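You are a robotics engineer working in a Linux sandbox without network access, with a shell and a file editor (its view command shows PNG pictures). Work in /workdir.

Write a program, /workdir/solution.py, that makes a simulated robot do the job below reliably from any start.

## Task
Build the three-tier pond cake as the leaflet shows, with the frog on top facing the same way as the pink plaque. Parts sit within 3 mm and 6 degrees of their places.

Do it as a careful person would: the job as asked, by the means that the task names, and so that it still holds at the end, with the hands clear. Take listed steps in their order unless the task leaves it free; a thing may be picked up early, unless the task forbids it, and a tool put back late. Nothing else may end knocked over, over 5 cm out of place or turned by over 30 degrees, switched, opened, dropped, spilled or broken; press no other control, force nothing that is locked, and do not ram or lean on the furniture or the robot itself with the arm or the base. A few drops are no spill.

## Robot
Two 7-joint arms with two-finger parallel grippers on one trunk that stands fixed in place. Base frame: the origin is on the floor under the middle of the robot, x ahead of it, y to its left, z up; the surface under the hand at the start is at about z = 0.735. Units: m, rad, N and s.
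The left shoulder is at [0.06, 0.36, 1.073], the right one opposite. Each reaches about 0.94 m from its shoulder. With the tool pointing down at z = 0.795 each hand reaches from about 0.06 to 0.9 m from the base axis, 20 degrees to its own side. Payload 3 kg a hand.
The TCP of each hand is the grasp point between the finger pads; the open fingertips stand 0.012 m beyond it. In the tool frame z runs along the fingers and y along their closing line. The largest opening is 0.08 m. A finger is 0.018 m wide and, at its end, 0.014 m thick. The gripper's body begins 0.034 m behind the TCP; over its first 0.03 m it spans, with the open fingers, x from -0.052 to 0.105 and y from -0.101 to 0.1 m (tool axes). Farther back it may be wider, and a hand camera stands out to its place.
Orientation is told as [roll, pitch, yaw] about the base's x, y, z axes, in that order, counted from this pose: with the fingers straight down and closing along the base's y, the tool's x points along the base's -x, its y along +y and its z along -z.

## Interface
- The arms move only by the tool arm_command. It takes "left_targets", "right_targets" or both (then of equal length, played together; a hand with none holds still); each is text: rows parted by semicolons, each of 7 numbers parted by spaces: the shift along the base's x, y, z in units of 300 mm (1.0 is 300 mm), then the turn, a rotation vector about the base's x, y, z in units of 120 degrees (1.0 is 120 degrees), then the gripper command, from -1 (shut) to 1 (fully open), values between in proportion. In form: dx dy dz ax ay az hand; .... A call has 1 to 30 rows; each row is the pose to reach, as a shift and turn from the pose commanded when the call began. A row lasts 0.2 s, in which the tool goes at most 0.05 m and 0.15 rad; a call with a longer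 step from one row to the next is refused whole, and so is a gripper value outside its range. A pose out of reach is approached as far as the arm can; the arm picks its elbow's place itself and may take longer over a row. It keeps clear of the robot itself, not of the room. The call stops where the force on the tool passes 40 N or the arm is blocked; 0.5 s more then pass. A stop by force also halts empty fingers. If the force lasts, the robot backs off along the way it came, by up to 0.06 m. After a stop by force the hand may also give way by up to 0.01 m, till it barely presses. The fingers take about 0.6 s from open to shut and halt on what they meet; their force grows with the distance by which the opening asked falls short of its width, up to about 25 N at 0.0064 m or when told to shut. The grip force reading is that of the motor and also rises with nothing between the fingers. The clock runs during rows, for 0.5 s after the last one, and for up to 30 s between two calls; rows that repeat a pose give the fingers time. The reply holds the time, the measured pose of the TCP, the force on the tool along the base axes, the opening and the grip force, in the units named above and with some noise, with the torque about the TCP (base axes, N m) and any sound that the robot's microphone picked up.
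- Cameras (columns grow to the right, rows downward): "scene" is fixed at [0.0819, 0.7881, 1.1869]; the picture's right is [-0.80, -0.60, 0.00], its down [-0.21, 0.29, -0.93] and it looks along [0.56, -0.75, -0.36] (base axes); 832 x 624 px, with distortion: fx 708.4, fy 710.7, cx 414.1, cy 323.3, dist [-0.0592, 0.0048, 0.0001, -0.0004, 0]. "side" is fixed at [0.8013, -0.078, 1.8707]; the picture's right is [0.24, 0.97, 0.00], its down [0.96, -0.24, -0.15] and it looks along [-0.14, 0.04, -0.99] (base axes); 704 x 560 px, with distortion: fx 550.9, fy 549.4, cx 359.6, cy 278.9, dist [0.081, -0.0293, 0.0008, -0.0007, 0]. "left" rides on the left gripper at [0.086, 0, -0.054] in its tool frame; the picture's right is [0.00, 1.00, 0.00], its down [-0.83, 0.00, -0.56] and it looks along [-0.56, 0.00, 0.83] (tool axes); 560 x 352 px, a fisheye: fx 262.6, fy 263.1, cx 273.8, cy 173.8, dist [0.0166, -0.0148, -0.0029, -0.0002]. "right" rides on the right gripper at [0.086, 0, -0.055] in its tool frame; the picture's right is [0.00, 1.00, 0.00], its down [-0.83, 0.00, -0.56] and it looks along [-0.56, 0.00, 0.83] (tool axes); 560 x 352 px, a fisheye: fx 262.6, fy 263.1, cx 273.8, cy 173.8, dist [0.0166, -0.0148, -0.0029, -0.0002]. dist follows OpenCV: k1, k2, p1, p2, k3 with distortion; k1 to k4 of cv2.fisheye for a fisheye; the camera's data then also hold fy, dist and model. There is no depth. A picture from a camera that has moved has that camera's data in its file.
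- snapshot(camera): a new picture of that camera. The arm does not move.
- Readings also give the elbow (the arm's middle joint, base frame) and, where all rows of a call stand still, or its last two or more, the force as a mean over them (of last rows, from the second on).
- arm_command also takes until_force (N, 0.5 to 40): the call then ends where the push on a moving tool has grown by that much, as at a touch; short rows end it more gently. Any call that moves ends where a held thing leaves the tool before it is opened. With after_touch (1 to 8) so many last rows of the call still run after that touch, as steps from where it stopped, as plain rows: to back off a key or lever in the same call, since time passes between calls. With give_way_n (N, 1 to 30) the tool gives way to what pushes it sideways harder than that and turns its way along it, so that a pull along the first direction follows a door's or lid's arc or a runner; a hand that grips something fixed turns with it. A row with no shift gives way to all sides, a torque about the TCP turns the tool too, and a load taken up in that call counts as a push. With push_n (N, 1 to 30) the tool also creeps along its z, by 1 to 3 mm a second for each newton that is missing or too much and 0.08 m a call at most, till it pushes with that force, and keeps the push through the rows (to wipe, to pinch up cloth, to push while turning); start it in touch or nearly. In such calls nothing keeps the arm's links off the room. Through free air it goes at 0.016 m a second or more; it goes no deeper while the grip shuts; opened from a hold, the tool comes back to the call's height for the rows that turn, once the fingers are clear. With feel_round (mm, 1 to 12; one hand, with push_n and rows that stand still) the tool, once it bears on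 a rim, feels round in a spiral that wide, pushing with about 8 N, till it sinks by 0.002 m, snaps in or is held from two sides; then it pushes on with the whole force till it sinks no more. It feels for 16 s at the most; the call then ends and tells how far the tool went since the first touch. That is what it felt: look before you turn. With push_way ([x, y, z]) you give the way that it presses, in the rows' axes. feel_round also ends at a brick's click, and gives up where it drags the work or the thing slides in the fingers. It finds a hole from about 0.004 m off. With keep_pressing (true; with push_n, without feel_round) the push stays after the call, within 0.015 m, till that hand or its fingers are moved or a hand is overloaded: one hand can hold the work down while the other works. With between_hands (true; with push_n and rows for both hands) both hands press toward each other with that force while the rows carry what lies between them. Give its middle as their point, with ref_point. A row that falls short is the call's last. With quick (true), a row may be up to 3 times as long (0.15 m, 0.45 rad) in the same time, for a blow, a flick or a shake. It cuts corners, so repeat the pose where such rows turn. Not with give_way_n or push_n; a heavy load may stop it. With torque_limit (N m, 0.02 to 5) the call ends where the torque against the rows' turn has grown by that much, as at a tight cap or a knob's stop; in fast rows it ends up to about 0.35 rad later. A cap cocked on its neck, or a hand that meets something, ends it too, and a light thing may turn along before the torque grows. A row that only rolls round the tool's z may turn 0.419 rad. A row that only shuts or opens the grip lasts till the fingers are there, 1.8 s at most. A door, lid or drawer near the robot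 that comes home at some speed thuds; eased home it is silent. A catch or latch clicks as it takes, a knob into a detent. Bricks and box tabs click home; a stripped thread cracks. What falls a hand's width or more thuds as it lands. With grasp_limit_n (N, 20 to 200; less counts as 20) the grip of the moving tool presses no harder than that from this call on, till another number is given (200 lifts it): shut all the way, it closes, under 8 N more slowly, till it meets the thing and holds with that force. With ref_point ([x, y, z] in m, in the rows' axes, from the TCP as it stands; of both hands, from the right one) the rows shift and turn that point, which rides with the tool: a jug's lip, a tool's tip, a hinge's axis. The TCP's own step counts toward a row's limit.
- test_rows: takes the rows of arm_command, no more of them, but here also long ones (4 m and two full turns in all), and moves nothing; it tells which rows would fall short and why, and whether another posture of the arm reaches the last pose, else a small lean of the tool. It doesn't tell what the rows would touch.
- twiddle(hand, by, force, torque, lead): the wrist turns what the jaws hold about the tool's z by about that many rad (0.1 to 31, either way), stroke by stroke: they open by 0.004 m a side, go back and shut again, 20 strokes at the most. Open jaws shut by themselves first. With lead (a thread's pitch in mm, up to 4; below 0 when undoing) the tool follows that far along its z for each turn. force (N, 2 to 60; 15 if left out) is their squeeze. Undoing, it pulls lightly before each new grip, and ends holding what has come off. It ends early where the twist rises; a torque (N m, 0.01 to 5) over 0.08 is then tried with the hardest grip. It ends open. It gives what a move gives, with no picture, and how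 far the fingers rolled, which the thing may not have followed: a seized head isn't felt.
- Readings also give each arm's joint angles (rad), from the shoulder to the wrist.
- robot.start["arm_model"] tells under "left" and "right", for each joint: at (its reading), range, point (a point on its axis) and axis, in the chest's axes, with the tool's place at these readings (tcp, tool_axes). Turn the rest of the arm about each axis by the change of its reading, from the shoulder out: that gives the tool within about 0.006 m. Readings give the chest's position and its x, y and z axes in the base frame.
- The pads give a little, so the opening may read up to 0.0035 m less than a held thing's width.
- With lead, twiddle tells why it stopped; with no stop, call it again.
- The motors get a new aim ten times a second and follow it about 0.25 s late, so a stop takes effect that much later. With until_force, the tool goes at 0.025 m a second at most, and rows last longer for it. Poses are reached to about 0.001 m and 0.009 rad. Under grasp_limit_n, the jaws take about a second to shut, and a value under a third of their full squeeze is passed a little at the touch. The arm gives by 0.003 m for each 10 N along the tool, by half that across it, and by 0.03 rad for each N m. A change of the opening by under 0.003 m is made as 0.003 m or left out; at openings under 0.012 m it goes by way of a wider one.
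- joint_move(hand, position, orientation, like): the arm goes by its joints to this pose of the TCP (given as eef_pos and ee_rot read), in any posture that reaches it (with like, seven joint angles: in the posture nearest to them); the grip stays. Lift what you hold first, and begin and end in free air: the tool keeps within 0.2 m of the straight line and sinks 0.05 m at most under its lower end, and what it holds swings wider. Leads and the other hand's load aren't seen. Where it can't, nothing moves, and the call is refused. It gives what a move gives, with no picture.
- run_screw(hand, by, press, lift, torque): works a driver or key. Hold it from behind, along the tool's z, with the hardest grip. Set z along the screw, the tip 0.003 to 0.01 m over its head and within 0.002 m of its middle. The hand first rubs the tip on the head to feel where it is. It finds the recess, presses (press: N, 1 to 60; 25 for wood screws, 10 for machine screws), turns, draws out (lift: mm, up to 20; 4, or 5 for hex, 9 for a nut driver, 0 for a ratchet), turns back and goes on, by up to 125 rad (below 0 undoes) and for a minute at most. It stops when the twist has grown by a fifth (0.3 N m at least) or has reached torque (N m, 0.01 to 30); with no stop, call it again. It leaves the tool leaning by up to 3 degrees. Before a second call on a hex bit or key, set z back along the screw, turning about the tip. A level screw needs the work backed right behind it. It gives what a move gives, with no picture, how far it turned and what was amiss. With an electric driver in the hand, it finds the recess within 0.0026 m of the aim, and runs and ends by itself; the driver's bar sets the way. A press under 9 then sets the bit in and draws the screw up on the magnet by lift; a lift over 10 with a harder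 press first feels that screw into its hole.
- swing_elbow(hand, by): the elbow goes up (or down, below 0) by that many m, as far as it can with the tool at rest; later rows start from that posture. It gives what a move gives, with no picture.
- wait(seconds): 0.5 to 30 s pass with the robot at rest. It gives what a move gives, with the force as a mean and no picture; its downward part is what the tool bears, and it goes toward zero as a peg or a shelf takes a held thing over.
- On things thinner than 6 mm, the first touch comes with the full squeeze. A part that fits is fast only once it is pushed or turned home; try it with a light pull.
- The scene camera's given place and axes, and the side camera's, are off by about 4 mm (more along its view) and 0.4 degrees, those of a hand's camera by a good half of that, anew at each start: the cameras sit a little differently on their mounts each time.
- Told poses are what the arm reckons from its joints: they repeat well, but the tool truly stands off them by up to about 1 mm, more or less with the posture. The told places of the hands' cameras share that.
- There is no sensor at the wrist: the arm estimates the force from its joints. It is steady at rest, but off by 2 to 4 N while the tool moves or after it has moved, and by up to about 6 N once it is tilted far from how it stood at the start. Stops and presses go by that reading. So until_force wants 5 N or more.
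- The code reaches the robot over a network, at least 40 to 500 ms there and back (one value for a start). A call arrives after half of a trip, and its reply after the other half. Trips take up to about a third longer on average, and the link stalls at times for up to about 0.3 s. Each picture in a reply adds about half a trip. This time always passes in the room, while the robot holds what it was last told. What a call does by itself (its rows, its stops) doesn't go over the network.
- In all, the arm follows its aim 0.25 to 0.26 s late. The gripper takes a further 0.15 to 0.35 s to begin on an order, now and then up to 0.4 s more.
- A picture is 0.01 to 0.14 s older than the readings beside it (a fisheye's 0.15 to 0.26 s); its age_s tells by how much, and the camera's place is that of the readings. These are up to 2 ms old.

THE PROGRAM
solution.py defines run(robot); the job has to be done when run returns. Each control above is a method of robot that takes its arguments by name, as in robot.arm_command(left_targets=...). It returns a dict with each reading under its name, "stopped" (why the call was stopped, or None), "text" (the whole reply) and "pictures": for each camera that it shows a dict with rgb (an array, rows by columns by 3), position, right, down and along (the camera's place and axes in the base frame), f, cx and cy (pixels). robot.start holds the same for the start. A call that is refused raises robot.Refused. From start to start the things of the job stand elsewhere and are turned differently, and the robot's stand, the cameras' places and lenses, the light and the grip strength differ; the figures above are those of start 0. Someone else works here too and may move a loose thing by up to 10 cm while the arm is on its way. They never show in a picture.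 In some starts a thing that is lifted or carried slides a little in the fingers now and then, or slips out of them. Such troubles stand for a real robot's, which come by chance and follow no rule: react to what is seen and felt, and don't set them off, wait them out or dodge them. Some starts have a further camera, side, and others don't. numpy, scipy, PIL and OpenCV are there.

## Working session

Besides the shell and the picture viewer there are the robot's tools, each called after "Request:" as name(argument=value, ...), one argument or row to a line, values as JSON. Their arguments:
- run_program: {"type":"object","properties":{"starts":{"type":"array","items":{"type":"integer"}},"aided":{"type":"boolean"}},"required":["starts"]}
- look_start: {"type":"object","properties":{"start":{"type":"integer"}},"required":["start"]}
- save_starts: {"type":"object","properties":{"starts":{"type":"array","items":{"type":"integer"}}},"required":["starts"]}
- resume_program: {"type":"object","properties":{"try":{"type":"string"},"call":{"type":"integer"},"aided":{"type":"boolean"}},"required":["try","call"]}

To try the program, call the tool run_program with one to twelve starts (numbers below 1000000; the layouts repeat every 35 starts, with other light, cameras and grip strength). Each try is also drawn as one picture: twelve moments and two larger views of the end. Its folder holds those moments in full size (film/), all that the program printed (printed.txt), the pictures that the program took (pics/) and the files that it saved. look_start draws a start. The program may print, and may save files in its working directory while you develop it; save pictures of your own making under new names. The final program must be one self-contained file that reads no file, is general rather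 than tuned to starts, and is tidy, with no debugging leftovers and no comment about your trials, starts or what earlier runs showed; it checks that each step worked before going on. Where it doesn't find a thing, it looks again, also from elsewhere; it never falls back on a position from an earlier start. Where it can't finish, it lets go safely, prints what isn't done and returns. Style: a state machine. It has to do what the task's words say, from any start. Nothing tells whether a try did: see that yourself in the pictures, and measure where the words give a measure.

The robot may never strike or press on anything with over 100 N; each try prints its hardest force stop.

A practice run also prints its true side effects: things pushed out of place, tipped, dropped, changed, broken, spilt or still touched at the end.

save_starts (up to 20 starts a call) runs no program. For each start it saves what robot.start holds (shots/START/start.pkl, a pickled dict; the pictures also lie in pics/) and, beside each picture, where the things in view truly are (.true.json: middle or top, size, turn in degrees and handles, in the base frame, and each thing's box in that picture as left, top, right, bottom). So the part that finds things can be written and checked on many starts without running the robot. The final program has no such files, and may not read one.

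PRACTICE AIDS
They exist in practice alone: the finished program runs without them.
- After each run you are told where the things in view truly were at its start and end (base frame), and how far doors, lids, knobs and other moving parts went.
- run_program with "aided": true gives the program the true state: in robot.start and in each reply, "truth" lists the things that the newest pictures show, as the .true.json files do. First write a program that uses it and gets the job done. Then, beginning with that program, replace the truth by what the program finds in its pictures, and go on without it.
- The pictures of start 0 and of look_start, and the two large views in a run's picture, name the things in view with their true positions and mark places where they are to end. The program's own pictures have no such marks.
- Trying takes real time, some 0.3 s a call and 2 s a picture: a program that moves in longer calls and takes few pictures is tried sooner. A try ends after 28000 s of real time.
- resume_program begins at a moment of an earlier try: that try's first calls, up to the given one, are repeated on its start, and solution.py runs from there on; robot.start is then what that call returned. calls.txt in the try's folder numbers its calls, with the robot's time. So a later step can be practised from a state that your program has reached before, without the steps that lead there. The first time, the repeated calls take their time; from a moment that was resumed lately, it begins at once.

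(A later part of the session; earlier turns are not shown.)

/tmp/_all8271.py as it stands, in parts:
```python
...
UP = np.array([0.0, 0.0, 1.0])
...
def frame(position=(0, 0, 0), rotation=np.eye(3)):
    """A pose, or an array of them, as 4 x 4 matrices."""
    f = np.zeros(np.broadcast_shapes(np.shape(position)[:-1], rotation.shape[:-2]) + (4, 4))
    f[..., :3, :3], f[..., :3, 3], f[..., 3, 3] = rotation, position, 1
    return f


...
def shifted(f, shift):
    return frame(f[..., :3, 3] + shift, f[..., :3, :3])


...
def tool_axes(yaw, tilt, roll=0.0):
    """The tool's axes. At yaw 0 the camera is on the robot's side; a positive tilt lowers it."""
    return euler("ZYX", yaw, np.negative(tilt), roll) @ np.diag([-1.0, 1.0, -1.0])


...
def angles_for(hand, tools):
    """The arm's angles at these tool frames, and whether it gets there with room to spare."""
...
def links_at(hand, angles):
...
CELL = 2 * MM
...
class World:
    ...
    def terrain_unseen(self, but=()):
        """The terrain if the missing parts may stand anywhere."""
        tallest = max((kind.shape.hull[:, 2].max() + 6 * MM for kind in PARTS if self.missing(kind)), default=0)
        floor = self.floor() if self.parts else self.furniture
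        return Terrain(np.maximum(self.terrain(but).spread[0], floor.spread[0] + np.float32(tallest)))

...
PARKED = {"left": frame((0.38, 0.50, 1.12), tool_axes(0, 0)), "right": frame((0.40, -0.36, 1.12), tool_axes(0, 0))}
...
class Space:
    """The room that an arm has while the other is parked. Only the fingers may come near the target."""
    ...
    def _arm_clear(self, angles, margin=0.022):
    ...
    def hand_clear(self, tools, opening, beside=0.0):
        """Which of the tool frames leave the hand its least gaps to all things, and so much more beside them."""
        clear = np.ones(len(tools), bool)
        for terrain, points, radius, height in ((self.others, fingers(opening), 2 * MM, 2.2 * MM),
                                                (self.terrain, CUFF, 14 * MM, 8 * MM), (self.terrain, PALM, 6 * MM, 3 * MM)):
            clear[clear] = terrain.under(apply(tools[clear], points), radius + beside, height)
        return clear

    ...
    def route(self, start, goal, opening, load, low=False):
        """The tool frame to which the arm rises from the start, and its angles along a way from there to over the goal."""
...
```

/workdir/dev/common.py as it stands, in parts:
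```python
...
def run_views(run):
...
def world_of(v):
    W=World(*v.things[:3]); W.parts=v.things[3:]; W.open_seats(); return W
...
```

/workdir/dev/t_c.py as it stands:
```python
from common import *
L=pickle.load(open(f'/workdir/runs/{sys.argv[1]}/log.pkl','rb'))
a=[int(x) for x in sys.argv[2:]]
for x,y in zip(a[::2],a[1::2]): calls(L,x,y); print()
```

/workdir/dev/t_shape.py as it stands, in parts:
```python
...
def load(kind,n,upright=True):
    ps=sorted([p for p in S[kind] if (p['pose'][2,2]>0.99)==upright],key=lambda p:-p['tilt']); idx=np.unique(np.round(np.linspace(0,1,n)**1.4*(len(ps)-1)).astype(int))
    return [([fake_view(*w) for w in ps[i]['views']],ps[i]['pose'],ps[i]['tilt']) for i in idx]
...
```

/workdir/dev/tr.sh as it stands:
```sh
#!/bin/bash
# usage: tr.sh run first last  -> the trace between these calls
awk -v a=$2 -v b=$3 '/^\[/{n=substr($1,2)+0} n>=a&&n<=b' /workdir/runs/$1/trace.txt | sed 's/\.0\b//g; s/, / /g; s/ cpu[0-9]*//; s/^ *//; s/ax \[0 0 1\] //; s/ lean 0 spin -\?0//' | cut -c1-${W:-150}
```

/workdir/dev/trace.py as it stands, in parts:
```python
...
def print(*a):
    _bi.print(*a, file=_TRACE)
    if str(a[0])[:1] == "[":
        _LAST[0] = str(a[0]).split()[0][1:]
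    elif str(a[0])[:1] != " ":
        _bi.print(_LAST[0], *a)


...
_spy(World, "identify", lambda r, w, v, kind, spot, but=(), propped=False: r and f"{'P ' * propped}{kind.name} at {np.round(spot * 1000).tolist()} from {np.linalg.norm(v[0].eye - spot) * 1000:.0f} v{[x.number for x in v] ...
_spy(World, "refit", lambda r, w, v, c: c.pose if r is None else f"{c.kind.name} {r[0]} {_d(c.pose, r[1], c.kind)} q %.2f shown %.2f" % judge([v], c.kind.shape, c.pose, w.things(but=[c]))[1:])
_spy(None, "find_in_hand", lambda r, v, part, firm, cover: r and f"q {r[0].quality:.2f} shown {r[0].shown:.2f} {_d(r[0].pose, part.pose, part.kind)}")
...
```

Request:
run_program(
  starts=[52,53,54,57,59,60,63,64],
)

```text
start 52: the program ran to its end; ended at 880 s after 551 calls; force stops 0; side effects: none; picture: runs/021_start52/film.png
truly, at the start (base frame, m): large show cake middle [0.685, -0.08, 0.771], turned -90.0 degrees; cake pillar middle [0.526, 0.122, 0.765], turned -9.0 degrees; cake pillar middle [0.668, 0.248, 0.765], turned 152.0 degrees; cake pillar middle [0.504, 0.178, 0.765], turned 129.0 degrees; cake pillar middle [0.67, 0.139, 0.765], turned 98.0 degrees; middle cake tier middle [0.828, 0.187, 0.787], turned 59.0 degrees; small cake tier middle [0.924, 0.348, 0.76], turned 13.0 degrees; lily pad middle [0.507, 0.274, 0.742], turned 139.0 degrees; sugar frog middle [0.499, -0.206, 0.754], turned 125.0 degrees; white sugar lily middle [0.51, -0.301, 0.753], turned 129.0 degrees; pink sugar lily middle [0.534, -0.389, 0.755], turned -41.0 degrees; yellow sugar lily middle [0.638, -0.516, 0.755], turned -9.0 degrees; white sugar lily middle [0.543, -0.479, 0.753], turned -97.0 degrees; yellow sugar lily middle [0.507, -0.096, 0.755], turned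 -42.0 degrees; white sugar lily middle [0.8, -0.304, 0.753], turned -65.0 degrees; pink sugar lily middle [0.769, -0.567, 0.755], turned 93.0 degrees
truly, at the end (base frame, m): large show cake middle [0.685, -0.08, 0.771], turned -90.0 degrees; cake pillar middle [0.716, -0.05, 0.821], turned -10.0 degrees; cake pillar middle [0.655, -0.111, 0.821], turned 121.0 degrees; cake pillar middle [0.716, -0.111, 0.821], turned 85.0 degrees; cake pillar middle [0.655, -0.05, 0.821], turned 69.0 degrees; middle cake tier middle [0.685, -0.08, 0.894], turned 0.0 degrees; small cake tier middle [0.685, -0.08, 0.957], turned 13.0 degrees; lily pad middle [0.684, -0.08, 0.975], turned 4.0 degrees; sugar frog middle [0.684, -0.08, 0.99], turned -91.0 degrees; white sugar lily middle [0.686, -0.124, 0.9], turned 42.0 degrees; pink sugar lily middle [0.596, -0.08, 0.811], turned -19.0 degrees; yellow sugar lily middle [0.628, -0.148, 0.811], turned -48.0 degrees; white sugar lily middle [0.686, -0.037, 0.9], turned -3.0 degrees; yellow sugar lily middle [0.628, -0.012, 0.811], turned -64.0 degrees; white sugar lily middle [0.643, -0.08, 0.9], turned -64.0 degrees; pink sugar lily middle [0.701, 0.008, 0.811], turned 102.0 degrees
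549 The pond cake is built.
549 calls 552 wall 1881 in calls 1773

start 53: the program crashed; ended at 157 s after 91 calls; force stops 0; side effects: none; picture: runs/021_start53/film.png
truly, at the start (base frame, m): large show cake middle [0.528, -0.02, 0.771], turned -89.0 degrees; cake pillar middle [0.714, 0.148, 0.765], turned 86.0 degrees; cake pillar middle [0.348, 0.255, 0.745], turned -99.0 degrees; cake pillar middle [0.655, 0.387, 0.765], turned 171.0 degrees; cake pillar middle [0.367, 0.359, 0.765], turned 139.0 degrees; middle cake tier middle [0.56, 0.243, 0.787], turned -71.0 degrees; small cake tier middle [0.789, 0.321, 0.76], turned -130.0 degrees; lily pad middle [0.532, 0.387, 0.742], turned 31.0 degrees; sugar frog middle [0.355, -0.015, 0.754], turned -10.0 degrees; white sugar lily middle [0.595, -0.48, 0.753], turned -19.0 degrees; pink sugar lily middle [0.424, -0.492, 0.755], turned 108.0 degrees; yellow sugar lily middle [0.359, -0.203, 0.755], turned 67.0 degrees; white sugar lily middle [0.404, -0.293, 0.753], turned 36.0 degrees; yellow sugar lily middle [0.336, -0.068, 0.755], turned -179.0 degrees; white sugar lily middle [0.653, -0.403, 0.753], turned -79.0 degrees; pink sugar lily middle [0.353, -0.265, 0.755], turned -117.0 degrees
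truly, at the end (base frame, m): large show cake middle [0.528, -0.02, 0.771], turned -89.0 degrees; cake pillar middle [0.714, 0.148, 0.765], turned 86.0 degrees; cake pillar middle [0.348, 0.255, 0.745], turned -99.0 degrees; cake pillar middle [0.655, 0.387, 0.765], turned 171.0 degrees; cake pillar middle [0.367, 0.359, 0.765], turned 139.0 degrees; middle cake tier middle [0.56, 0.243, 0.787], turned -71.0 degrees; small cake tier middle [0.789, 0.321, 0.76], turned -130.0 degrees; lily pad middle [0.532, 0.387, 0.742], turned 31.0 degrees; sugar frog middle [0.355, -0.015, 0.754], turned -10.0 degrees; white sugar lily middle [0.595, -0.48, 0.753], turned -19.0 degrees; pink sugar lily middle [0.424, -0.492, 0.755], turned 108.0 degrees; yellow sugar lily middle [0.359, -0.203, 0.755], turned 67.0 degrees; white sugar lily middle [0.404, -0.293, 0.753], turned 36.0 degrees; yellow sugar lily middle [0.336, -0.068, 0.755], turned -179.0 degrees; white sugar lily middle [0.653, -0.403, 0.753], turned -79.0 degrees; pink sugar lily middle [0.353, -0.265, 0.755], turned -117.0 degrees
81 Setback: it found no way there; nothing moved
88 calls 92 wall 333 in calls 273
Traceback (most recent call last):
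  File "solution.py", line 2233, in run
    _run(rec)
    ~~~~^^^^^
  File "solution.py", line 2081, in run
    Job(robot).run()
    ~~~~~~~~~~~~~~^^
  File "solution.py", line 1702, in run
    state = state()
  File "solution.py", line 2117, in state
    return inner(self)
  File "solution.py", line 2042, in relocate
    if not views or world.refit(views[0], cake, strictness=1):
                    ~~~~~~~~~~~^^^^^^^^^^^^^^^^^^^^^^^^^^^^^^
  File "solution.py", line 2139, in spy
    before = text(None, *a, **k)
TypeError: <lambda>() got an unexpected keyword argument 'strictness'

start 54: the program ran to its end; ended at 771 s after 516 calls; force stops 0; side effects: none; picture: runs/021_start54/film.png
truly, at the start (base frame, m): large show cake middle [0.425, -0.083, 0.771], turned -178.0 degrees; cake pillar middle [0.308, 0.197, 0.765], turned -165.0 degrees; cake pillar middle [0.307, 0.136, 0.765], turned -170.0 degrees; cake pillar middle [0.674, 0.031, 0.765], turned -179.0 degrees; cake pillar middle [0.625, -0.104, 0.765], turned -49.0 degrees; middle cake tier middle [0.585, 0.159, 0.787], turned -75.0 degrees; small cake tier middle [0.603, 0.343, 0.76], turned -46.0 degrees; lily pad middle [0.506, 0.298, 0.742], turned 49.0 degrees; sugar frog middle [0.361, -0.355, 0.754], turned 0.0 degrees; white sugar lily middle [0.618, -0.003, 0.753], turned -151.0 degrees; pink sugar lily middle [0.317, -0.258, 0.755], turned 24.0 degrees; yellow sugar lily middle [0.49, -0.59, 0.755], turned -137.0 degrees; white sugar lily middle [0.441, -0.561, 0.753], turned -60.0 degrees; yellow sugar lily middle [0.3, -0.357, 0.755], turned 48.0 degrees; white sugar lily middle [0.29, -0.411, 0.753], turned 122.0 degrees; pink sugar lily middle [0.34, -0.497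, 0.755], turned 132.0 degrees
truly, at the end (base frame, m): large show cake middle [0.425, -0.083, 0.771], turned -178.0 degrees; cake pillar middle [0.454, -0.052, 0.821], turned 168.0 degrees; cake pillar middle [0.456, -0.113, 0.821], turned 177.0 degrees; cake pillar middle [0.393, -0.054, 0.821], turned 168.0 degrees; cake pillar middle [0.396, -0.115, 0.821], turned -31.0 degrees; middle cake tier middle [0.425, -0.084, 0.894], turned -88.0 degrees; small cake tier middle [0.425, -0.085, 0.957], turned -178.0 degrees; lily pad middle [0.425, -0.085, 0.975], turned 6.0 degrees; sugar frog middle [0.425, -0.084, 0.99], turned -179.0 degrees; white sugar lily middle [0.427, -0.127, 0.9], turned 149.0 degrees; pink sugar lily middle [0.338, -0.102, 0.811], turned -121.0 degrees; yellow sugar lily middle [0.355, -0.029, 0.811], turned -73.0 degrees; white sugar lily middle [0.468, -0.082, 0.9], turned -106.0 degrees; yellow sugar lily middle [0.491, -0.023, 0.811], turned 44.0 degrees; white sugar lily middle [0.382, -0.086, 0.9], turned -45.0 degrees; pink sugar lily middle [0.513, -0.095, 0.811], turned 179.0 degrees
514 The pond cake is built.
514 calls 517 wall 1787 in calls 1676

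start 57: the program ran to its end; ended at 133 s after 59 calls; force stops 0; side effects: none; picture: runs/021_start57/film.png
truly, at the start (base frame, m): large show cake middle [0.635, -0.03, 0.771], turned -90.0 degrees; cake pillar middle [0.671, 0.168, 0.765], turned 169.0 degrees; cake pillar middle [0.622, 0.175, 0.765], turned 30.0 degrees; cake pillar middle [0.443, 0.196, 0.765], turned -172.0 degrees; cake pillar middle [0.614, 0.245, 0.765], turned 175.0 degrees; middle cake tier middle [0.807, 0.212, 0.787], turned -10.0 degrees; small cake tier middle [0.813, 0.384, 0.76], turned -72.0 degrees; lily pad middle [0.691, 0.401, 0.742], turned -138.0 degrees; sugar frog middle [0.472, 0.146, 0.754], turned 12.0 degrees; white sugar lily middle [0.621, -0.522, 0.753], turned 140.0 degrees; pink sugar lily middle [0.449, -0.454, 0.755], turned -28.0 degrees; yellow sugar lily middle [0.474, -0.181, 0.755], turned 47.0 degrees; white sugar lily middle [0.49, -0.231, 0.753], turned -139.0 degrees; yellow sugar lily middle [0.753, -0.26, 0.755], turned 89.0 degrees; white sugar lily middle [0.683, -0.173, 0.746], turned -139.0 degrees; pink sugar lily middle [0.692, -0.466, 0.755], turned 94.0 degrees
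truly, at the end (base frame, m): large show cake middle [0.635, -0.03, 0.771], turned -90.0 degrees; cake pillar middle [0.671, 0.168, 0.765], turned 169.0 degrees; cake pillar middle [0.622, 0.175, 0.765], turned 30.0 degrees; cake pillar middle [0.443, 0.196, 0.765], turned -172.0 degrees; cake pillar middle [0.614, 0.245, 0.765], turned 175.0 degrees; middle cake tier middle [0.807, 0.212, 0.787], turned -10.0 degrees; small cake tier middle [0.813, 0.384, 0.76], turned -72.0 degrees; lily pad middle [0.691, 0.401, 0.742], turned -138.0 degrees; sugar frog middle [0.472, 0.146, 0.754], turned 12.0 degrees; white sugar lily middle [0.621, -0.522, 0.753], turned 140.0 degrees; pink sugar lily middle [0.449, -0.454, 0.755], turned -28.0 degrees; yellow sugar lily middle [0.474, -0.181, 0.755], turned 47.0 degrees; white sugar lily middle [0.49, -0.231, 0.753], turned -139.0 degrees; yellow sugar lily middle [0.753, -0.26, 0.755], turned 89.0 degrees; white sugar lily middle [0.683, -0.173, 0.746], turned -139.0 degrees; pink sugar lily middle [0.692, -0.466, 0.755], turned 94.0 degrees
29 Step 2 can't be done: a part is missing or can't be got at.
29 Setback: there is no free way for the right arm
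31 Setback: not enough values to unpack (expected 3, got 0)
33 Setback: not enough values to unpack (expected 3, got 0)
34 Setback: not enough values to unpack (expected 3, got 0)
35 Setback: not enough values to unpack (expected 3, got 0)
36 Setback: not enough values to unpack (expected 3, got 0)
37 Setback: not enough values to unpack (expected 3, got 0)
38 Setback: not enough values to unpack (expected 3, got 0)
39 Setback: not enough values to unpack (expected 3, got 0)
40 Setback: not enough values to unpack (expected 3, got 0)
41 Setback: not enough values to unpack (expected 3, got 0)
42 Setback: not enough values to unpack (expected 3, got 0)
43 Setback: not enough values to unpack (expected 3, got 0)
44 Setback: not enough values to unpack (expected 3, got 0)
45 Setback: not enough values to unpack (expected 3, got 0)
46 Setback: not enough values to unpack (expected 3, got 0)
47 Setback: not enough values to unpack (expected 3, got 0)
48 Setback: not enough values to unpack (expected 3, got 0)
49 Setback: not enough values to unpack (expected 3, got 0)
50 Setback: not enough values to unpack (expected 3, got 0)
51 Setback: not enough values to unpack (expected 3, got 0)
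52 Setback: not enough values to unpack (expected 3, got 0)
53 Setback: not enough values to unpack (expected 3, got 0)
54 Setback: not enough values to unpack (expected 3, got 0)
55 Setback: not enough values to unpack (expected 3, got 0)
56 Setback: there is no free way for the right arm
57 Setback: there is no free way for the right arm
58 Setback: there is no free way for the right arm
59 Setback: there is no free way for the right arm
59 Not done: pillar (step 2), pillar (step 2), pillar (step 2), pillar (step 2), bulrush (step 3), bulrush (step 3), bulrush (step 3), pink lily (step 4), pink lily (step 4), pink lily (step 4), yellow lily (step 4), yellow lily (step 4), middle tier (step 5), white lily (step 6), white lily (step 6), white lily (step 6), white lily (step 6), small tier (step 7), lily pad (step 8), frog (step 9).
59 calls 60 wall 601 in calls 182

start 59: the program ran to its end; ended at 882 s after 571 calls; force stops 0; side effects: none; picture: runs/021_start59/film.png
truly, at the start (base frame, m): large show cake middle [0.485, 0.02, 0.771], turned -90.0 degrees; cake pillar middle [0.463, 0.473, 0.765], turned -41.0 degrees; cake pillar middle [0.684, 0.338, 0.765], turned -145.0 degrees; cake pillar middle [0.561, 0.375, 0.765], turned 131.0 degrees; cake pillar middle [0.493, 0.393, 0.765], turned 2.0 degrees; middle cake tier middle [0.558, 0.252, 0.787], turned 91.0 degrees; small cake tier middle [0.644, 0.41, 0.76], turned 21.0 degrees; lily pad middle [0.309, 0.203, 0.742], turned 147.0 degrees; sugar frog middle [0.326, -0.194, 0.754], turned 97.0 degrees; white sugar lily middle [0.387, -0.246, 0.753], turned -35.0 degrees; pink sugar lily middle [0.325, -0.136, 0.755], turned -5.0 degrees; yellow sugar lily middle [0.323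, -0.045, 0.755], turned 141.0 degrees; white sugar lily middle [0.645, -0.232, 0.753], turned -157.0 degrees; yellow sugar lily middle [0.322, 0.088, 0.755], turned -40.0 degrees; white sugar lily middle [0.311, -0.391, 0.753], turned -164.0 degrees; pink sugar lily middle [0.327, -0.319, 0.755], turned -79.0 degrees
truly, at the end (base frame, m): large show cake middle [0.485, 0.02, 0.771], turned -90.0 degrees; cake pillar middle [0.455, -0.011, 0.821], turned -22.0 degrees; cake pillar middle [0.516, 0.05, 0.821], turned 170.0 degrees; cake pillar middle [0.455, 0.05, 0.821], turned 56.0 degrees; cake pillar middle [0.516, -0.011, 0.821], turned -43.0 degrees; middle cake tier middle [0.485, 0.019, 0.894], turned 90.0 degrees; small cake tier middle [0.485, 0.019, 0.957], turned -24.0 degrees; lily pad middle [0.484, 0.019, 0.975], turned 132.0 degrees; sugar frog middle [0.485, 0.019, 0.99], turned -90.0 degrees; white sugar lily middle [0.485, -0.024, 0.9], turned 12.0 degrees; pink sugar lily middle [0.5, -0.068, 0.811], turned -33.0 degrees; yellow sugar lily middle [0.428, -0.049, 0.811], turned 41.0 degrees; white sugar lily middle [0.443, 0.019, 0.9], turned -168.0 degrees; yellow sugar lily middle [0.428, 0.088, 0.811], turned -64.0 degrees; white sugar lily middle [0.486, 0.062, 0.9], turned -63.0 degrees; pink sugar lily middle [0.396, 0.02, 0.811], turned 42.0 degrees
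264 The pink lily is not where it should be.
570 The pond cake is built.
570 calls 572 wall 1893 in calls 1769

start 60: the program ran to its end; ended at 757 s after 535 calls; force stops 0; side effects: none; picture: runs/021_start60/film.png
truly, at the start (base frame, m): large show cake middle [0.635, 0.02, 0.771], turned -90.0 degrees; cake pillar middle [0.668, 0.341, 0.765], turned 120.0 degrees; cake pillar middle [0.471, 0.341, 0.765], turned 164.0 degrees; cake pillar middle [0.443, 0.132, 0.765], turned 145.0 degrees; cake pillar middle [0.569, 0.254, 0.765], turned -134.0 degrees; middle cake tier middle [0.83, 0.246, 0.787], turned 179.0 degrees; small cake tier middle [0.657, 0.255, 0.76], turned -39.0 degrees; lily pad middle [0.48, 0.446, 0.742], turned 34.0 degrees; sugar frog middle [0.497, -0.361, 0.754], turned 59.0 degrees; white sugar lily middle [0.475, 0.074, 0.753], turned -68.0 degrees; pink sugar lily middle [0.455, -0.295, 0.755], turned -97.0 degrees; yellow sugar lily middle [0.736, -0.234, 0.755], turned -156.0 degrees; white sugar lily middle [0.669, -0.437, 0.753], turned 19.0 degrees; yellow sugar lily middle [0.737, -0.438, 0.755], turned -146.0 degrees; white sugar lily middle [0.466, -0.018, 0.753], turned 62.0 degrees; pink sugar lily middle [0.49, -0.225, 0.755], turned 154.0 degrees
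truly, at the end (base frame, m): large show cake middle [0.635, 0.02, 0.771], turned -90.0 degrees; cake pillar middle [0.666, -0.011, 0.821], turned 74.0 degrees; cake pillar middle [0.605, -0.011, 0.821], turned 133.0 degrees; cake pillar middle [0.605, 0.05, 0.821], turned 130.0 degrees; cake pillar middle [0.666, 0.05, 0.821], turned -149.0 degrees; middle cake tier middle [0.636, 0.02, 0.894], turned 180.0 degrees; small cake tier middle [0.635, 0.019, 0.957], turned -54.0 degrees; lily pad middle [0.635, 0.019, 0.975], turned -86.0 degrees; sugar frog middle [0.635, 0.019, 0.99], turned -92.0 degrees; white sugar lily middle [0.593, 0.02, 0.9], turned -49.0 degrees; pink sugar lily middle [0.65, 0.108, 0.811], turned -4.0 degrees; yellow sugar lily middle [0.578, -0.048, 0.811], turned -139.0 degrees; white sugar lily middle [0.636, 0.063, 0.9], turned 72.0 degrees; yellow sugar lily middle [0.578, 0.088, 0.811], turned -93.0 degrees; white sugar lily middle [0.636, -0.023, 0.9], turned 117.0 degrees; pink sugar lily middle [0.546, 0.02, 0.811], turned 147.0 degrees
533 The pond cake is built.
533 calls 536 wall 1808 in calls 1694

start 63: the program ran to its end; ended at 849 s after 582 calls; force stops 0; side effects: none; picture: runs/021_start63/film.png
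truly, at the start (base frame, m): large show cake middle [0.615, -0.051, 0.771], turned -91.0 degrees; cake pillar middle [0.578, 0.369, 0.765], turned 74.0 degrees; cake pillar middle [0.582, 0.33, 0.765], turned 6.0 degrees; cake pillar middle [0.743, 0.146, 0.765], turned -11.0 degrees; cake pillar middle [0.785, 0.057, 0.765], turned 53.0 degrees; middle cake tier middle [0.626, 0.184, 0.787], turned -102.0 degrees; small cake tier middle [0.853, 0.237, 0.76], turned -65.0 degrees; lily pad middle [0.427, 0.253, 0.742], turned 94.0 degrees; sugar frog middle [0.432, -0.077, 0.754], turned -72.0 degrees; white sugar lily middle [0.476, -0.276, 0.746], turned 13.0 degrees; pink sugar lily middle [0.7, -0.503, 0.755], turned 177.0 degrees; yellow sugar lily middle [0.433, -0.191, 0.755], turned -164.0 degrees; white sugar lily middle [0.439, -0.247, 0.753], turned -76.0 degrees; yellow sugar lily middle [0.477, -0.486, 0.755], turned 166.0 degrees; white sugar lily middle [0.756, -0.352, 0.753], turned -116.0 degrees; pink sugar lily middle [0.447, -0.409, 0.755], turned 71.0 degrees
truly, at the end (base frame, m): large show cake middle [0.615, -0.051, 0.771], turned -91.0 degrees; cake pillar middle [0.584, -0.081, 0.821], turned 103.0 degrees; cake pillar middle [0.585, -0.02, 0.821], turned -40.0 degrees; cake pillar middle [0.646, -0.021, 0.821], turned -72.0 degrees; cake pillar middle [0.645, -0.082, 0.821], turned 35.0 degrees; middle cake tier middle [0.615, -0.051, 0.894], turned -91.0 degrees; small cake tier middle [0.616, -0.051, 0.957], turned -96.0 degrees; lily pad middle [0.616, -0.05, 0.975], turned 78.0 degrees; sugar frog middle [0.616, -0.051, 0.99], turned -91.0 degrees; white sugar lily middle [0.615, -0.093, 0.9], turned 104.0 degrees; pink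 sugar lily middle [0.629, -0.139, 0.811], turned 42.0 degrees; yellow sugar lily middle [0.557, -0.118, 0.811], turned 161.0 degrees; white sugar lily middle [0.659, -0.051, 0.9], turned -93.0 degrees; yellow sugar lily middle [0.558, 0.018, 0.811], turned -154.0 degrees; white sugar lily middle [0.573, -0.05, 0.9], turned -109.0 degrees; pink sugar lily middle [0.632, 0.036, 0.811], turned 161.0 degrees
428 The white lily is not where it should be.
581 The pond cake is built.
581 calls 583 wall 1989 in calls 1865

start 64: the program ran to its end; ended at 943 s after 564 calls; force stops 0; side effects: none; picture: runs/021_start64/film.png
truly, at the start (base frame, m): large show cake middle [0.585, 0.02, 0.771], turned -90.0 degrees; cake pillar middle [0.763, 0.151, 0.765], turned 15.0 degrees; cake pillar middle [0.628, 0.269, 0.765], turned -1.0 degrees; cake pillar middle [0.653, 0.227, 0.765], turned 108.0 degrees; cake pillar middle [0.469, 0.449, 0.765], turned -145.0 degrees; middle cake tier middle [0.831, 0.286, 0.787], turned -100.0 degrees; small cake tier middle [0.403, 0.275, 0.76], turned -51.0 degrees; lily pad middle [0.645, 0.346, 0.742], turned -18.0 degrees; sugar frog middle [0.423, -0.019, 0.754], turned -75.0 degrees; white sugar lily middle [0.425, 0.125, 0.753], turned -116.0 degrees; pink sugar lily middle [0.416, -0.134, 0.755], turned 68.0 degrees; yellow sugar lily middle [0.396, -0.387, 0.755], turned 58.0 degrees; white sugar lily middle [0.487, -0.341, 0.753], turned 28.0 degrees; yellow sugar lily middle [0.388, -0.075, 0.755], turned 4.0 degrees; white sugar lily middle [0.526, -0.126, 0.746], turned 47.0 degrees; pink sugar lily middle [0.705, -0.382, 0.755], turned 89.0 degrees
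truly, at the end (base frame, m): large show cake middle [0.585, 0.02, 0.771], turned -90.0 degrees; cake pillar middle [0.616, 0.05, 0.821], turned -15.0 degrees; cake pillar middle [0.555, -0.011, 0.821], turned -1.0 degrees; cake pillar middle [0.555, 0.05, 0.821], turned 78.0 degrees; cake pillar middle [0.616, -0.011, 0.821], turned 111.0 degrees; middle cake tier middle [0.586, 0.019, 0.894], turned -90.0 degrees; small cake tier middle [0.586, 0.019, 0.957], turned -67.0 degrees; lily pad middle [0.586, 0.019, 0.975], turned -48.0 degrees; sugar frog middle [0.585, 0.019, 0.99], turned -91.0 degrees; white sugar lily middle [0.586, -0.023, 0.9], turned -153.0 degrees; pink sugar lily middle [0.601, -0.068, 0.811], turned 42.0 degrees; yellow sugar lily middle [0.528, -0.048, 0.811], turned 102.0 degrees; white sugar lily middle [0.543, 0.019, 0.9], turned 27.0 degrees; yellow sugar lily middle [0.528, 0.088, 0.811], turned 72.0 degrees; white sugar lily middle [0.586, 0.062, 0.9], turned -65.0 degrees; pink sugar lily middle [0.6, 0.108, 0.811], turned -168.0 degrees
562 The pond cake is built.
562 calls 565 wall 2085 in calls 1971
```

```bash
cd /workdir; sed -i 's/_spy(World, "refit", lambda r, w, v, c:/_spy(World, "refit", lambda r, w, v, c, strictness=0:/' dev/trace.py; W=170 dev/tr.sh 021_start57 0 34 | head -30; python dev/t_c.py 021_start57 0 32 | cut -c1-140; python dev/t_c.py 021_start53 78 88 | cut -c1-330
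```

```text
[0 t0] orient 
find_fixture large cake [637.7 -30 735] yaw 180 q 0.60
find_fixture racks [635.3 -314.7 735] yaw -0 q 0.60
find_fixture leaflet [821.6 -249.4 735] yaw -10 q 1.24
[6 t6] calibrate 
calibrate [635.2 -29.8 735] yaw 180 q [1.38 1.42 1.48]
calibrate [635 -29.8 735] yaw 180 q [1.44 1.38 1.44]
[26 t38] survey 
identify middle tier at [445 -311 735] from 308 v[29] q 0.06 [407 -279.8 735] yaw 46
identify middle tier at [613 -499 735] from 297 v[29] q 0.06 [612.6 -500.2 735] yaw 21
identify middle tier at [437 -335 735] from 307 v[29] q 0.04 [401.8 -301.6 735] yaw -34
identify middle tier at [669 -435 755] from 270 v[29] q 0.14 [669.9 -404.4 755] yaw -15
identify middle tier at [441 -423 735] from 306 v[29] q 0.08 [428.7 -431.3 735] yaw -19
identify middle tier at [661 -463 735] from 293 v[29] q 0.07 [646.4 -490.9 735] yaw -29
identify middle tier at [457 -455 735] from 305 v[29] q 0.07 [483.2 -435.3 735] yaw -11
identify middle tier at [421 -303 735] from 321 v[29] q 0.06 [408.2 -280.7 735] yaw 47
identify middle tier at [465 -327 735] from 296 v[29] q 0.04 [495 -361.1 735] yaw 17
identify middle tier at [685 -471 735] from 303 v[29] q 0.07 [646.4 -490.7 735] yaw -29
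identify middle tier at [645 -427 755] from 262 v[29] q 0.18 [612.5 -390.6 755] yaw 18
identify middle tier at [621 -523 735] from 308 v[29] q 0.06 [611.5 -499 735] yaw -2
identify middle tier at [693 -447 735] from 299 v[29] q 0.00 
identify middle tier at [485 -451 735] from 294 v[29] q 0.06 [472.4 -490 735] yaw -61
identify middle tier at [449 -535 735] from 338 v[29] q 0.05 [476.6 -499.5 735] yaw 10
identify middle tier at [413 -399 735] from 317 v[29] q 0.06 [380.2 -404.8 735] yaw 8
identify middle tier at [437 -283 735] from 318 v[29] q 0.06 [407.5 -280.4 735] yaw -59
identify middle tier at [477 -427 735] from 292 v[29] q 0.04 [495.6 -393.2 735] yaw 25
identify middle tier at [433 -363 735] from 306 v[29] q 0.07 [456 -324.7 735] yaw -30
identify middle tier at [605 -475 735] from 287 v[29] q 0.06 [613.3 -500.7 735] yaw -69
identify middle tier at [561 -539 735] from 314 v[29] q 0.02 [573.3 -497.6 735] yaw 7
identify middle tier at [437 -391 735] from 304 v[29] q 0.03 [451.4 -358.5 735] yaw -65
0 start None r 1 {} t0.0 [ 541.4 -281.4 1065. ] [0. 0. 0.] F [0. 0. 0.] o80.1 
1 joint orient l 1 {} t1.8 [ 419.1  260.6 1119.8] [-0.002 -0.003  0.002] F [ 0.  -0.2 -1.3] o80.1 
2 wait orient r 1 {} t2.9 [ 541.3 -281.4 1065. ] [0. 0. 0.] F [0.2 1.  0. ] o80.1 
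3 snap left ('orient', None)
4 joint orient r 1 {} t4.4 [ 420.  -329.8 1120. ] [-0.003  0.     0.   ] F [0.2 0.2 0.3] o80.1 
5 wait orient r 1 {} t5.5 [ 419.7 -329.7 1120.2] [-0.003  0.002  0.001] F [ 0.   0.1 -0.5] o80.1 
6 snap right ('orient', None)
7 joint calibrate r 1 {} t8.0 [ 400.3 -360.2 1120.3] [-0.002 -0.002  0.001] F [1.2 0.2 1. ] o80.1 
8 joint calibrate l 1 {} t10.7 [648.3 -12.4 918. ] [-0.002 -0.002  1.047] F [ 0.8  0.  -0.7] o80.1 
9 wait calibrate r 1 {} t11.8 [ 399.9 -359.6 1119.9] [-0.003  0.002  0.001] F [-0.5 -1.1  0.6] o80.1 
10 snap left ('calibrate', None)
11 joint calibrate l 1 {} t14.8 [655.8 -39.9 918.5] [-0.002  0.002 -0.522] F [0.2 1.1 0.7] o80.1 
12 wait calibrate r 1 {} t15.8 [ 399.9 -359.7 1120. ] [-0.003  0.002  0.001] F [-0.5  0.   1.2] o80.1 
13 snap left ('calibrate', None)
14 joint calibrate l 1 {} t19.2 [623.5 -44.  918. ] [ 2.000e-03  3.000e-03 -2.356e+00] F [-0.5  0.8  0.2] o80.1 
15 wait calibrate r 1 {} t20.2 [ 399.9 -359.7 1120. ] [-0.003  0.002  0.001] F [ 0.  -0.3  0.1] o80.1 
16 snap left ('calibrate', None)
17 joint calibrate l 1 {} t25.0 [ 379.9  500.5 1120.5] [-0.003  0.     0.   ] F [ 2.  -2.5  0.7] o80.1 
18 joint calibrate r 1 {} t27.9 [645.6 -47.4 918.3] [-0.002 -0.002 -1.049] F [-0.8 -1.1  1.2] o80.1 
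19 wait calibrate r 1 {} t29.0 [645.5 -47.4 918.2] [-0.002 -0.002 -1.047] F [-0.8 -1.   1.2] o80.1 
20 snap right ('calibrate', None)
21 joint calibrate r 1 {} t32.0 [653.1 -19.1 918.4] [-0.002  0.003  0.522] F [-0.7 -0.2 -0.5] o80.1 
22 wait calibrate r 1 {} t33.0 [653.2 -18.9 918.4] [-0.002  0.003  0.522] F [-0.5  0.3  0. ] o80.1 
23 snap right ('calibrate', None)
24 joint calibrate r 1 {} t36.4 [620.7 -15.3 918.3] [-2.000e-03  4.000e-03  2.352e+00] F [0.5 0.  0. ] o80.1 
25 wait calibrate r 1 {} t37.5 [620.7 -15.3 918.2] [-2.000e-03  4.000e-03  2.352e+00] F [0.5 0.1 0. ] o80.1 
26 snap right ('calibrate', None)
27 joint survey r 1 {} t45.3 [ 537.5 -449.6  951.2] [-0.003  0.    -2.1  ] F [0.4 1.6 0.6] o80.1 
28 wait survey r 1 {} t46.3 [ 537.6 -449.5  951.2] [-0.003  0.    -2.098] F [0.4 1.6 0.6] o80.1 
29 snap right ('survey', None)
30 wait recover r 1 {} t77.5 [ 537.6 -449.5  951.2] [-0.003  0.    -2.098] F [0.4 1.7 0.6] o80.1 
31 arm_c recover r 4 {} t78.8 [ 537.  -449.4 1011.1] [-0.003  0.    -2.098] F [-1.3  0.   0. ] o80.1 

78 arm_c survey r 2 {} t141.0 [ 694.  -351.2  856.6] [ 0.001 -0.001  0.002] F [0.4 0.8 1.6] o79.9 
79 joint survey r 1 {} t143.8 [ 602.4 -443.3  856.6] [-0.002  0.     1.309] F [ 2.  -0.5  0.3] o79.9 
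80 arm_c survey r 2 {} t144.8 [ 602.5 -443.3  826.5] [-0.002  0.002  1.307] F [0.3 1.  1.7] o79.9 
81 snap right ('survey', None)
82 arm_c approach r 2 {} t147.8 [ 602.6 -443.   857.3] [-0.002  0.     1.307] F [ 1.9 -1.   0.3] o79.9 
83 joint approach r 1 {} t149.9 [589.  -63.8 850.8] [0.024 0.283 2.176] F [ 0.  -1.   0.9] o79.9 
84 joint_move {'hand': 'right', 'position': [0.33208164177737487, 0.2579784089796736, 0.8574803528818157], 'orientation': [0.00014580789420715057, 0.628220378007768, 2.981223623527927], 'like': [1.2704796106507814, 0.6579139556205337, 0.0, 1.7307162905281939, -0.8674484963269236, 0.8680523727671554, -1.0918519324750389]} {'refus
85 joint approach r 1 {} t151.5 [490.  113.1 851.6] [0.019 0.447 2.585] F [ 0.9 -0.6  1.3] o79.9 
86 joint_move {'hand': 'right', 'position': [0.33208164177737487, 0.2579784089796736, 0.8574803528818157], 'orientation': [0.00014580789420715057, 0.628220378007768, 2.981223623527927], 'like': [1.2704796106507814, 0.6579139556205337, 0.0, 1.7307162905281939, -0.8674484963269236, 0.8680523727671554, -1.0918519324750389]} {'refus
87 wait recover r 1 {} t152.7 [490.3 112.9 851.5] [0.021 0.447 2.585] F [ 1.  -0.2  1.1] o79.9 
```

```bash
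cd /workdir; export OPENBLAS_NUM_THREADS=1; cat > dev/t_ref.py <<'EOF'
from common import *
ok=[];
for f in sorted(glob.glob('/workdir/runs/0*/log.pkl')):
    if int(f.split('/')[-2][:3])<int(sys.argv[1]): continue
    try: L=pickle.load(open(f,'rb'))
    except Exception: continue
    for i,(n,kw,r,tag) in enumerate(L):
        if n=='joint_move' and 'like' in kw:
            h=kw['hand']; t=frame(kw['position'],Rotation.from_euler('xyz',kw['orientation']).as_matrix()@tool_axes(0,0)); a=angles_for(h,t)[0]; l=links_at(h,a)
            row=(round(kw['like'][0],2),f.split('/')[-2],i,h[0],np.round(l.elbow*1000).tolist(),np.round(l.wrist*1000).tolist())
            if 'refused' in r: print('REF',*row,r['refused'][:60])
            else: ok.append(row)
ok.sort(reverse=True)
for r in ok[:10]: print(*r)
print(len(ok),np.percentile([r[0] for r in ok],[90,99,99.7]))
EOF
python dev/t_ref.py 14; cat > dev/t_tmp.py <<'EOF'
from t_plan import *
V,L=run_views('021_start57'); v=V[29]; W=world_of(v); ter=W.terrain_unseen()
sp=Space('right',ter)
for dz in (0,0.03,0.06,0.12):
    t=shifted(v.tool,UP*dz); a,f=angles_for('right',t[None]); print(dz,a.round(2),f,sp._arm_clear(a),sp._arm_clear(a,0.01),sp.hand_clear(t[None],0.08),sp.hand_clear(t[None],0.08,-CELL))
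print(L[28][2]['right_joint angles'] if 'right_joint angles' in L[28][2] else L[28][2].keys(),L[27][1])
try: sp.route(v.tool,PARKED['right'],0.08,np.zeros((0,3)))
except Exception as e: print(e)
EOF
python dev/t_tmp.py
```

```text
REF 0.4 015_start0 749 l [286.0, 265.0, 1289.0] [640.0, 115.0, 1209.0] it found no way there; nothing moved
REF 0.42 017_start26 273 r [331.0, -240.0, 1210.0] [655.0, -97.0, 1039.0] it found no way there; nothing moved
REF 0.52 017_start26 328 r [286.0, -231.0, 1270.0] [626.0, -38.0, 1236.0] it found no way there; nothing moved
REF 0.47 017_start26 329 r [307.0, -233.0, 1244.0] [646.0, -60.0, 1145.0] it found no way there; nothing moved
REF 0.52 017_start26 332 r [286.0, -231.0, 1270.0] [626.0, -38.0, 1236.0] it found no way there; nothing moved
REF 0.43 017_start26 337 r [328.0, -238.0, 1213.0] [652.0, -90.0, 1047.0] it found no way there; nothing moved
REF 0.47 017_start26 338 r [309.0, -233.0, 1243.0] [646.0, -60.0, 1141.0] it found no way there; nothing moved
REF 0.43 017_start26 341 r [328.0, -238.0, 1213.0] [652.0, -90.0, 1047.0] it found no way there; nothing moved
REF 0.52 017_start26 392 r [250.0, -252.0, 1316.0] [582.0, -64.0, 1222.0] it found no way there; nothing moved
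REF 0.4 017_start26 616 r [296.0, -261.0, 1275.0] [657.0, -110.0, 1232.0] it found no way there; nothing moved
REF 0.43 017_start26 884 r [337.0, -234.0, 1191.0] [674.0, -81.0, 1058.0] it found no way there; nothing moved
REF 0.43 017_start26 886 r [337.0, -234.0, 1191.0] [674.0, -81.0, 1058.0] it found no way there; nothing moved
REF 0.37 017_start33 202 l [338.0, 251.0, 1205.0] [683.0, 115.0, 1077.0] it found no way there; nothing moved
REF 0.28 017_start33 203 l [359.0, 276.0, 1174.0] [715.0, 175.0, 1042.0] it found no way there; nothing moved
REF 0.37 017_start33 206 l [338.0, 251.0, 1205.0] [683.0, 115.0, 1077.0] it found no way there; nothing moved
REF 0.3 017_start33 426 r [306.0, -283.0, 1273.0] [644.0, -178.0, 1101.0] it found no way there; nothing moved
REF 0.48 017_start7 94 l [318.0, 226.0, 1222.0] [646.0, 56.0, 1086.0] it found no way there; nothing moved
REF 0.27 017_start7 95 l [354.0, 279.0, 1189.0] [715.0, 181.0, 1070.0] it found no way there; nothing moved
REF 0.48 017_start7 98 l [318.0, 226.0, 1222.0] [646.0, 56.0, 1086.0] it found no way there; nothing moved
REF 0.17 018_start13 257 r [325.0, -314.0, 1259.0] [674.0, -253.0, 1089.0] it found no way there; nothing moved
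REF 0.36 018_start26 115 l [281.0, 277.0, 1299.0] [572.0, 168.0, 1060.0] it found no way there; nothing moved
REF 0.52 018_start26 210 r [333.0, -205.0, 1162.0] [667.0, -15.0, 1078.0] it found no way there; nothing moved
REF 0.52 018_start26 212 r [333.0, -205.0, 1162.0] [667.0, -15.0, 1078.0] it found no way there; nothing moved
REF 0.45 018_start26 235 r [336.0, -225.0, 1183.0] [680.0, -57.0, 1096.0] it found no way there; nothing moved
REF 0.45 018_start26 237 r [336.0, -225.0, 1183.0] [680.0, -57.0, 1096.0] it found no way there; nothing moved
REF 0.22 018_start26 460 r [338.0, -298.0, 1233.0] [706.0, -215.0, 1124.0] it found no way there; nothing moved
REF 0.4 018_start3 93 l [194.0, 303.0, 1365.0] [432.0, 202.0, 1070.0] it found no way there; nothing moved
REF 0.35 018_start3 401 r [279.0, -281.0, 1302.0] [624.0, -157.0, 1159.0] it found no way there; nothing moved
REF 0.48 018_start7 94 l [319.0, 226.0, 1221.0] [646.0, 56.0, 1087.0] it found no way there; nothing moved
REF 0.27 018_start7 95 l [355.0, 279.0, 1188.0] [716.0, 180.0, 1070.0] it found no way there; nothing moved
REF 0.48 018_start7 98 l [319.0, 226.0, 1221.0] [646.0, 56.0, 1087.0] it found no way there; nothing moved
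REF 1.01 019_start9 87 r [227.0, -93.0, 1159.0] [419.0, 213.0, 1005.0] it found no way there; nothing moved
REF 0.4 020_start30 677 l [318.0, 250.0, 1240.0] [679.0, 96.0, 1217.0] it found no way there; nothing moved
REF 1.27 021_start53 84 r [136.0, -113.0, 1273.0] [232.0, 195.0, 1049.0] it found no way there; nothing moved
REF 1.27 021_start53 86 r [136.0, -113.0, 1273.0] [232.0, 195.0, 1049.0] it found no way there; nothing moved
REF 0.21 021_start64 411 l [259.0, 318.0, 1329.0] [596.0, 246.0, 1142.0] it found no way there; nothing moved
REF 0.52 021_start64 455 r [301.0, -223.0, 1246.0] [640.0, -29.0, 1209.0] it found no way there; nothing moved
1.19 020_start19 506 r [129.0, -185.0, 1340.0] [229.0, 68.0, 1056.0]
1.18 021_start59 277 l [157.0, 123.0, 1276.0] [259.0, -124.0, 989.0]
1.17 021_start59 307 l [100.0, 268.0, 1384.0] [221.0, -16.0, 1141.0]
1.15 021_start54 77 r [162.0, -130.0, 1281.0] [290.0, 158.0, 1046.0]
1.15 020_start19 77 r [163.0, -130.0, 1280.0] [291.0, 158.0, 1046.0]
1.12 021_start59 321 l [130.0, 215.0, 1357.0] [257.0, -44.0, 1091.0]
1.12 020_start32 194 r [186.0, -99.0, 1224.0] [321.0, 182.0, 986.0]
1.12 017_start2 238 r [179.0, -114.0, 1252.0] [321.0, 181.0, 1035.0]
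1.11 021_start54 98 r [146.0, -187.0, 1336.0] [287.0, 98.0, 1106.0]
1.11 020_start19 391 r [114.0, -251.0, 1376.0] [251.0, 23.0, 1131.0]
5138 [0.65    0.93    1.06589]
0 [[-0.35  1.2   0.59 -1.01  0.38  3.39]] [False] [False] [False] [ True] [ True]
0.03 [[-0.35  1.25  0.52 -0.98  0.43  3.39]] [False] [False] [False] [ True] [ True]
0.06 [[-0.35  1.29  0.44 -0.94  0.49  3.39]] [False] [False] [False] [ True] [ True]
0.12 [[-0.35  1.36  0.29 -0.82  0.64  3.39]] [False] [False] [False] [ True] [ True]
[-0.012, -0.005, -0.175, 2.416, 0.0, 0.733, 1.911] {'hand': 'right', 'position': [0.5372507083405015, -0.449868557574538, 0.9513396550542713], 'orientation': [-3.5442348331748974e-06, 1.0101432752263051e-05, -2.0943855210891336], 'like': [-0.18612761513328518, -0.006902771966188381, 0.0, 2.418439267082605, 1.6051851951483264e-05, 0.7300561583580708, 1.9082459451099296]}
there is no free way for the right arm
```

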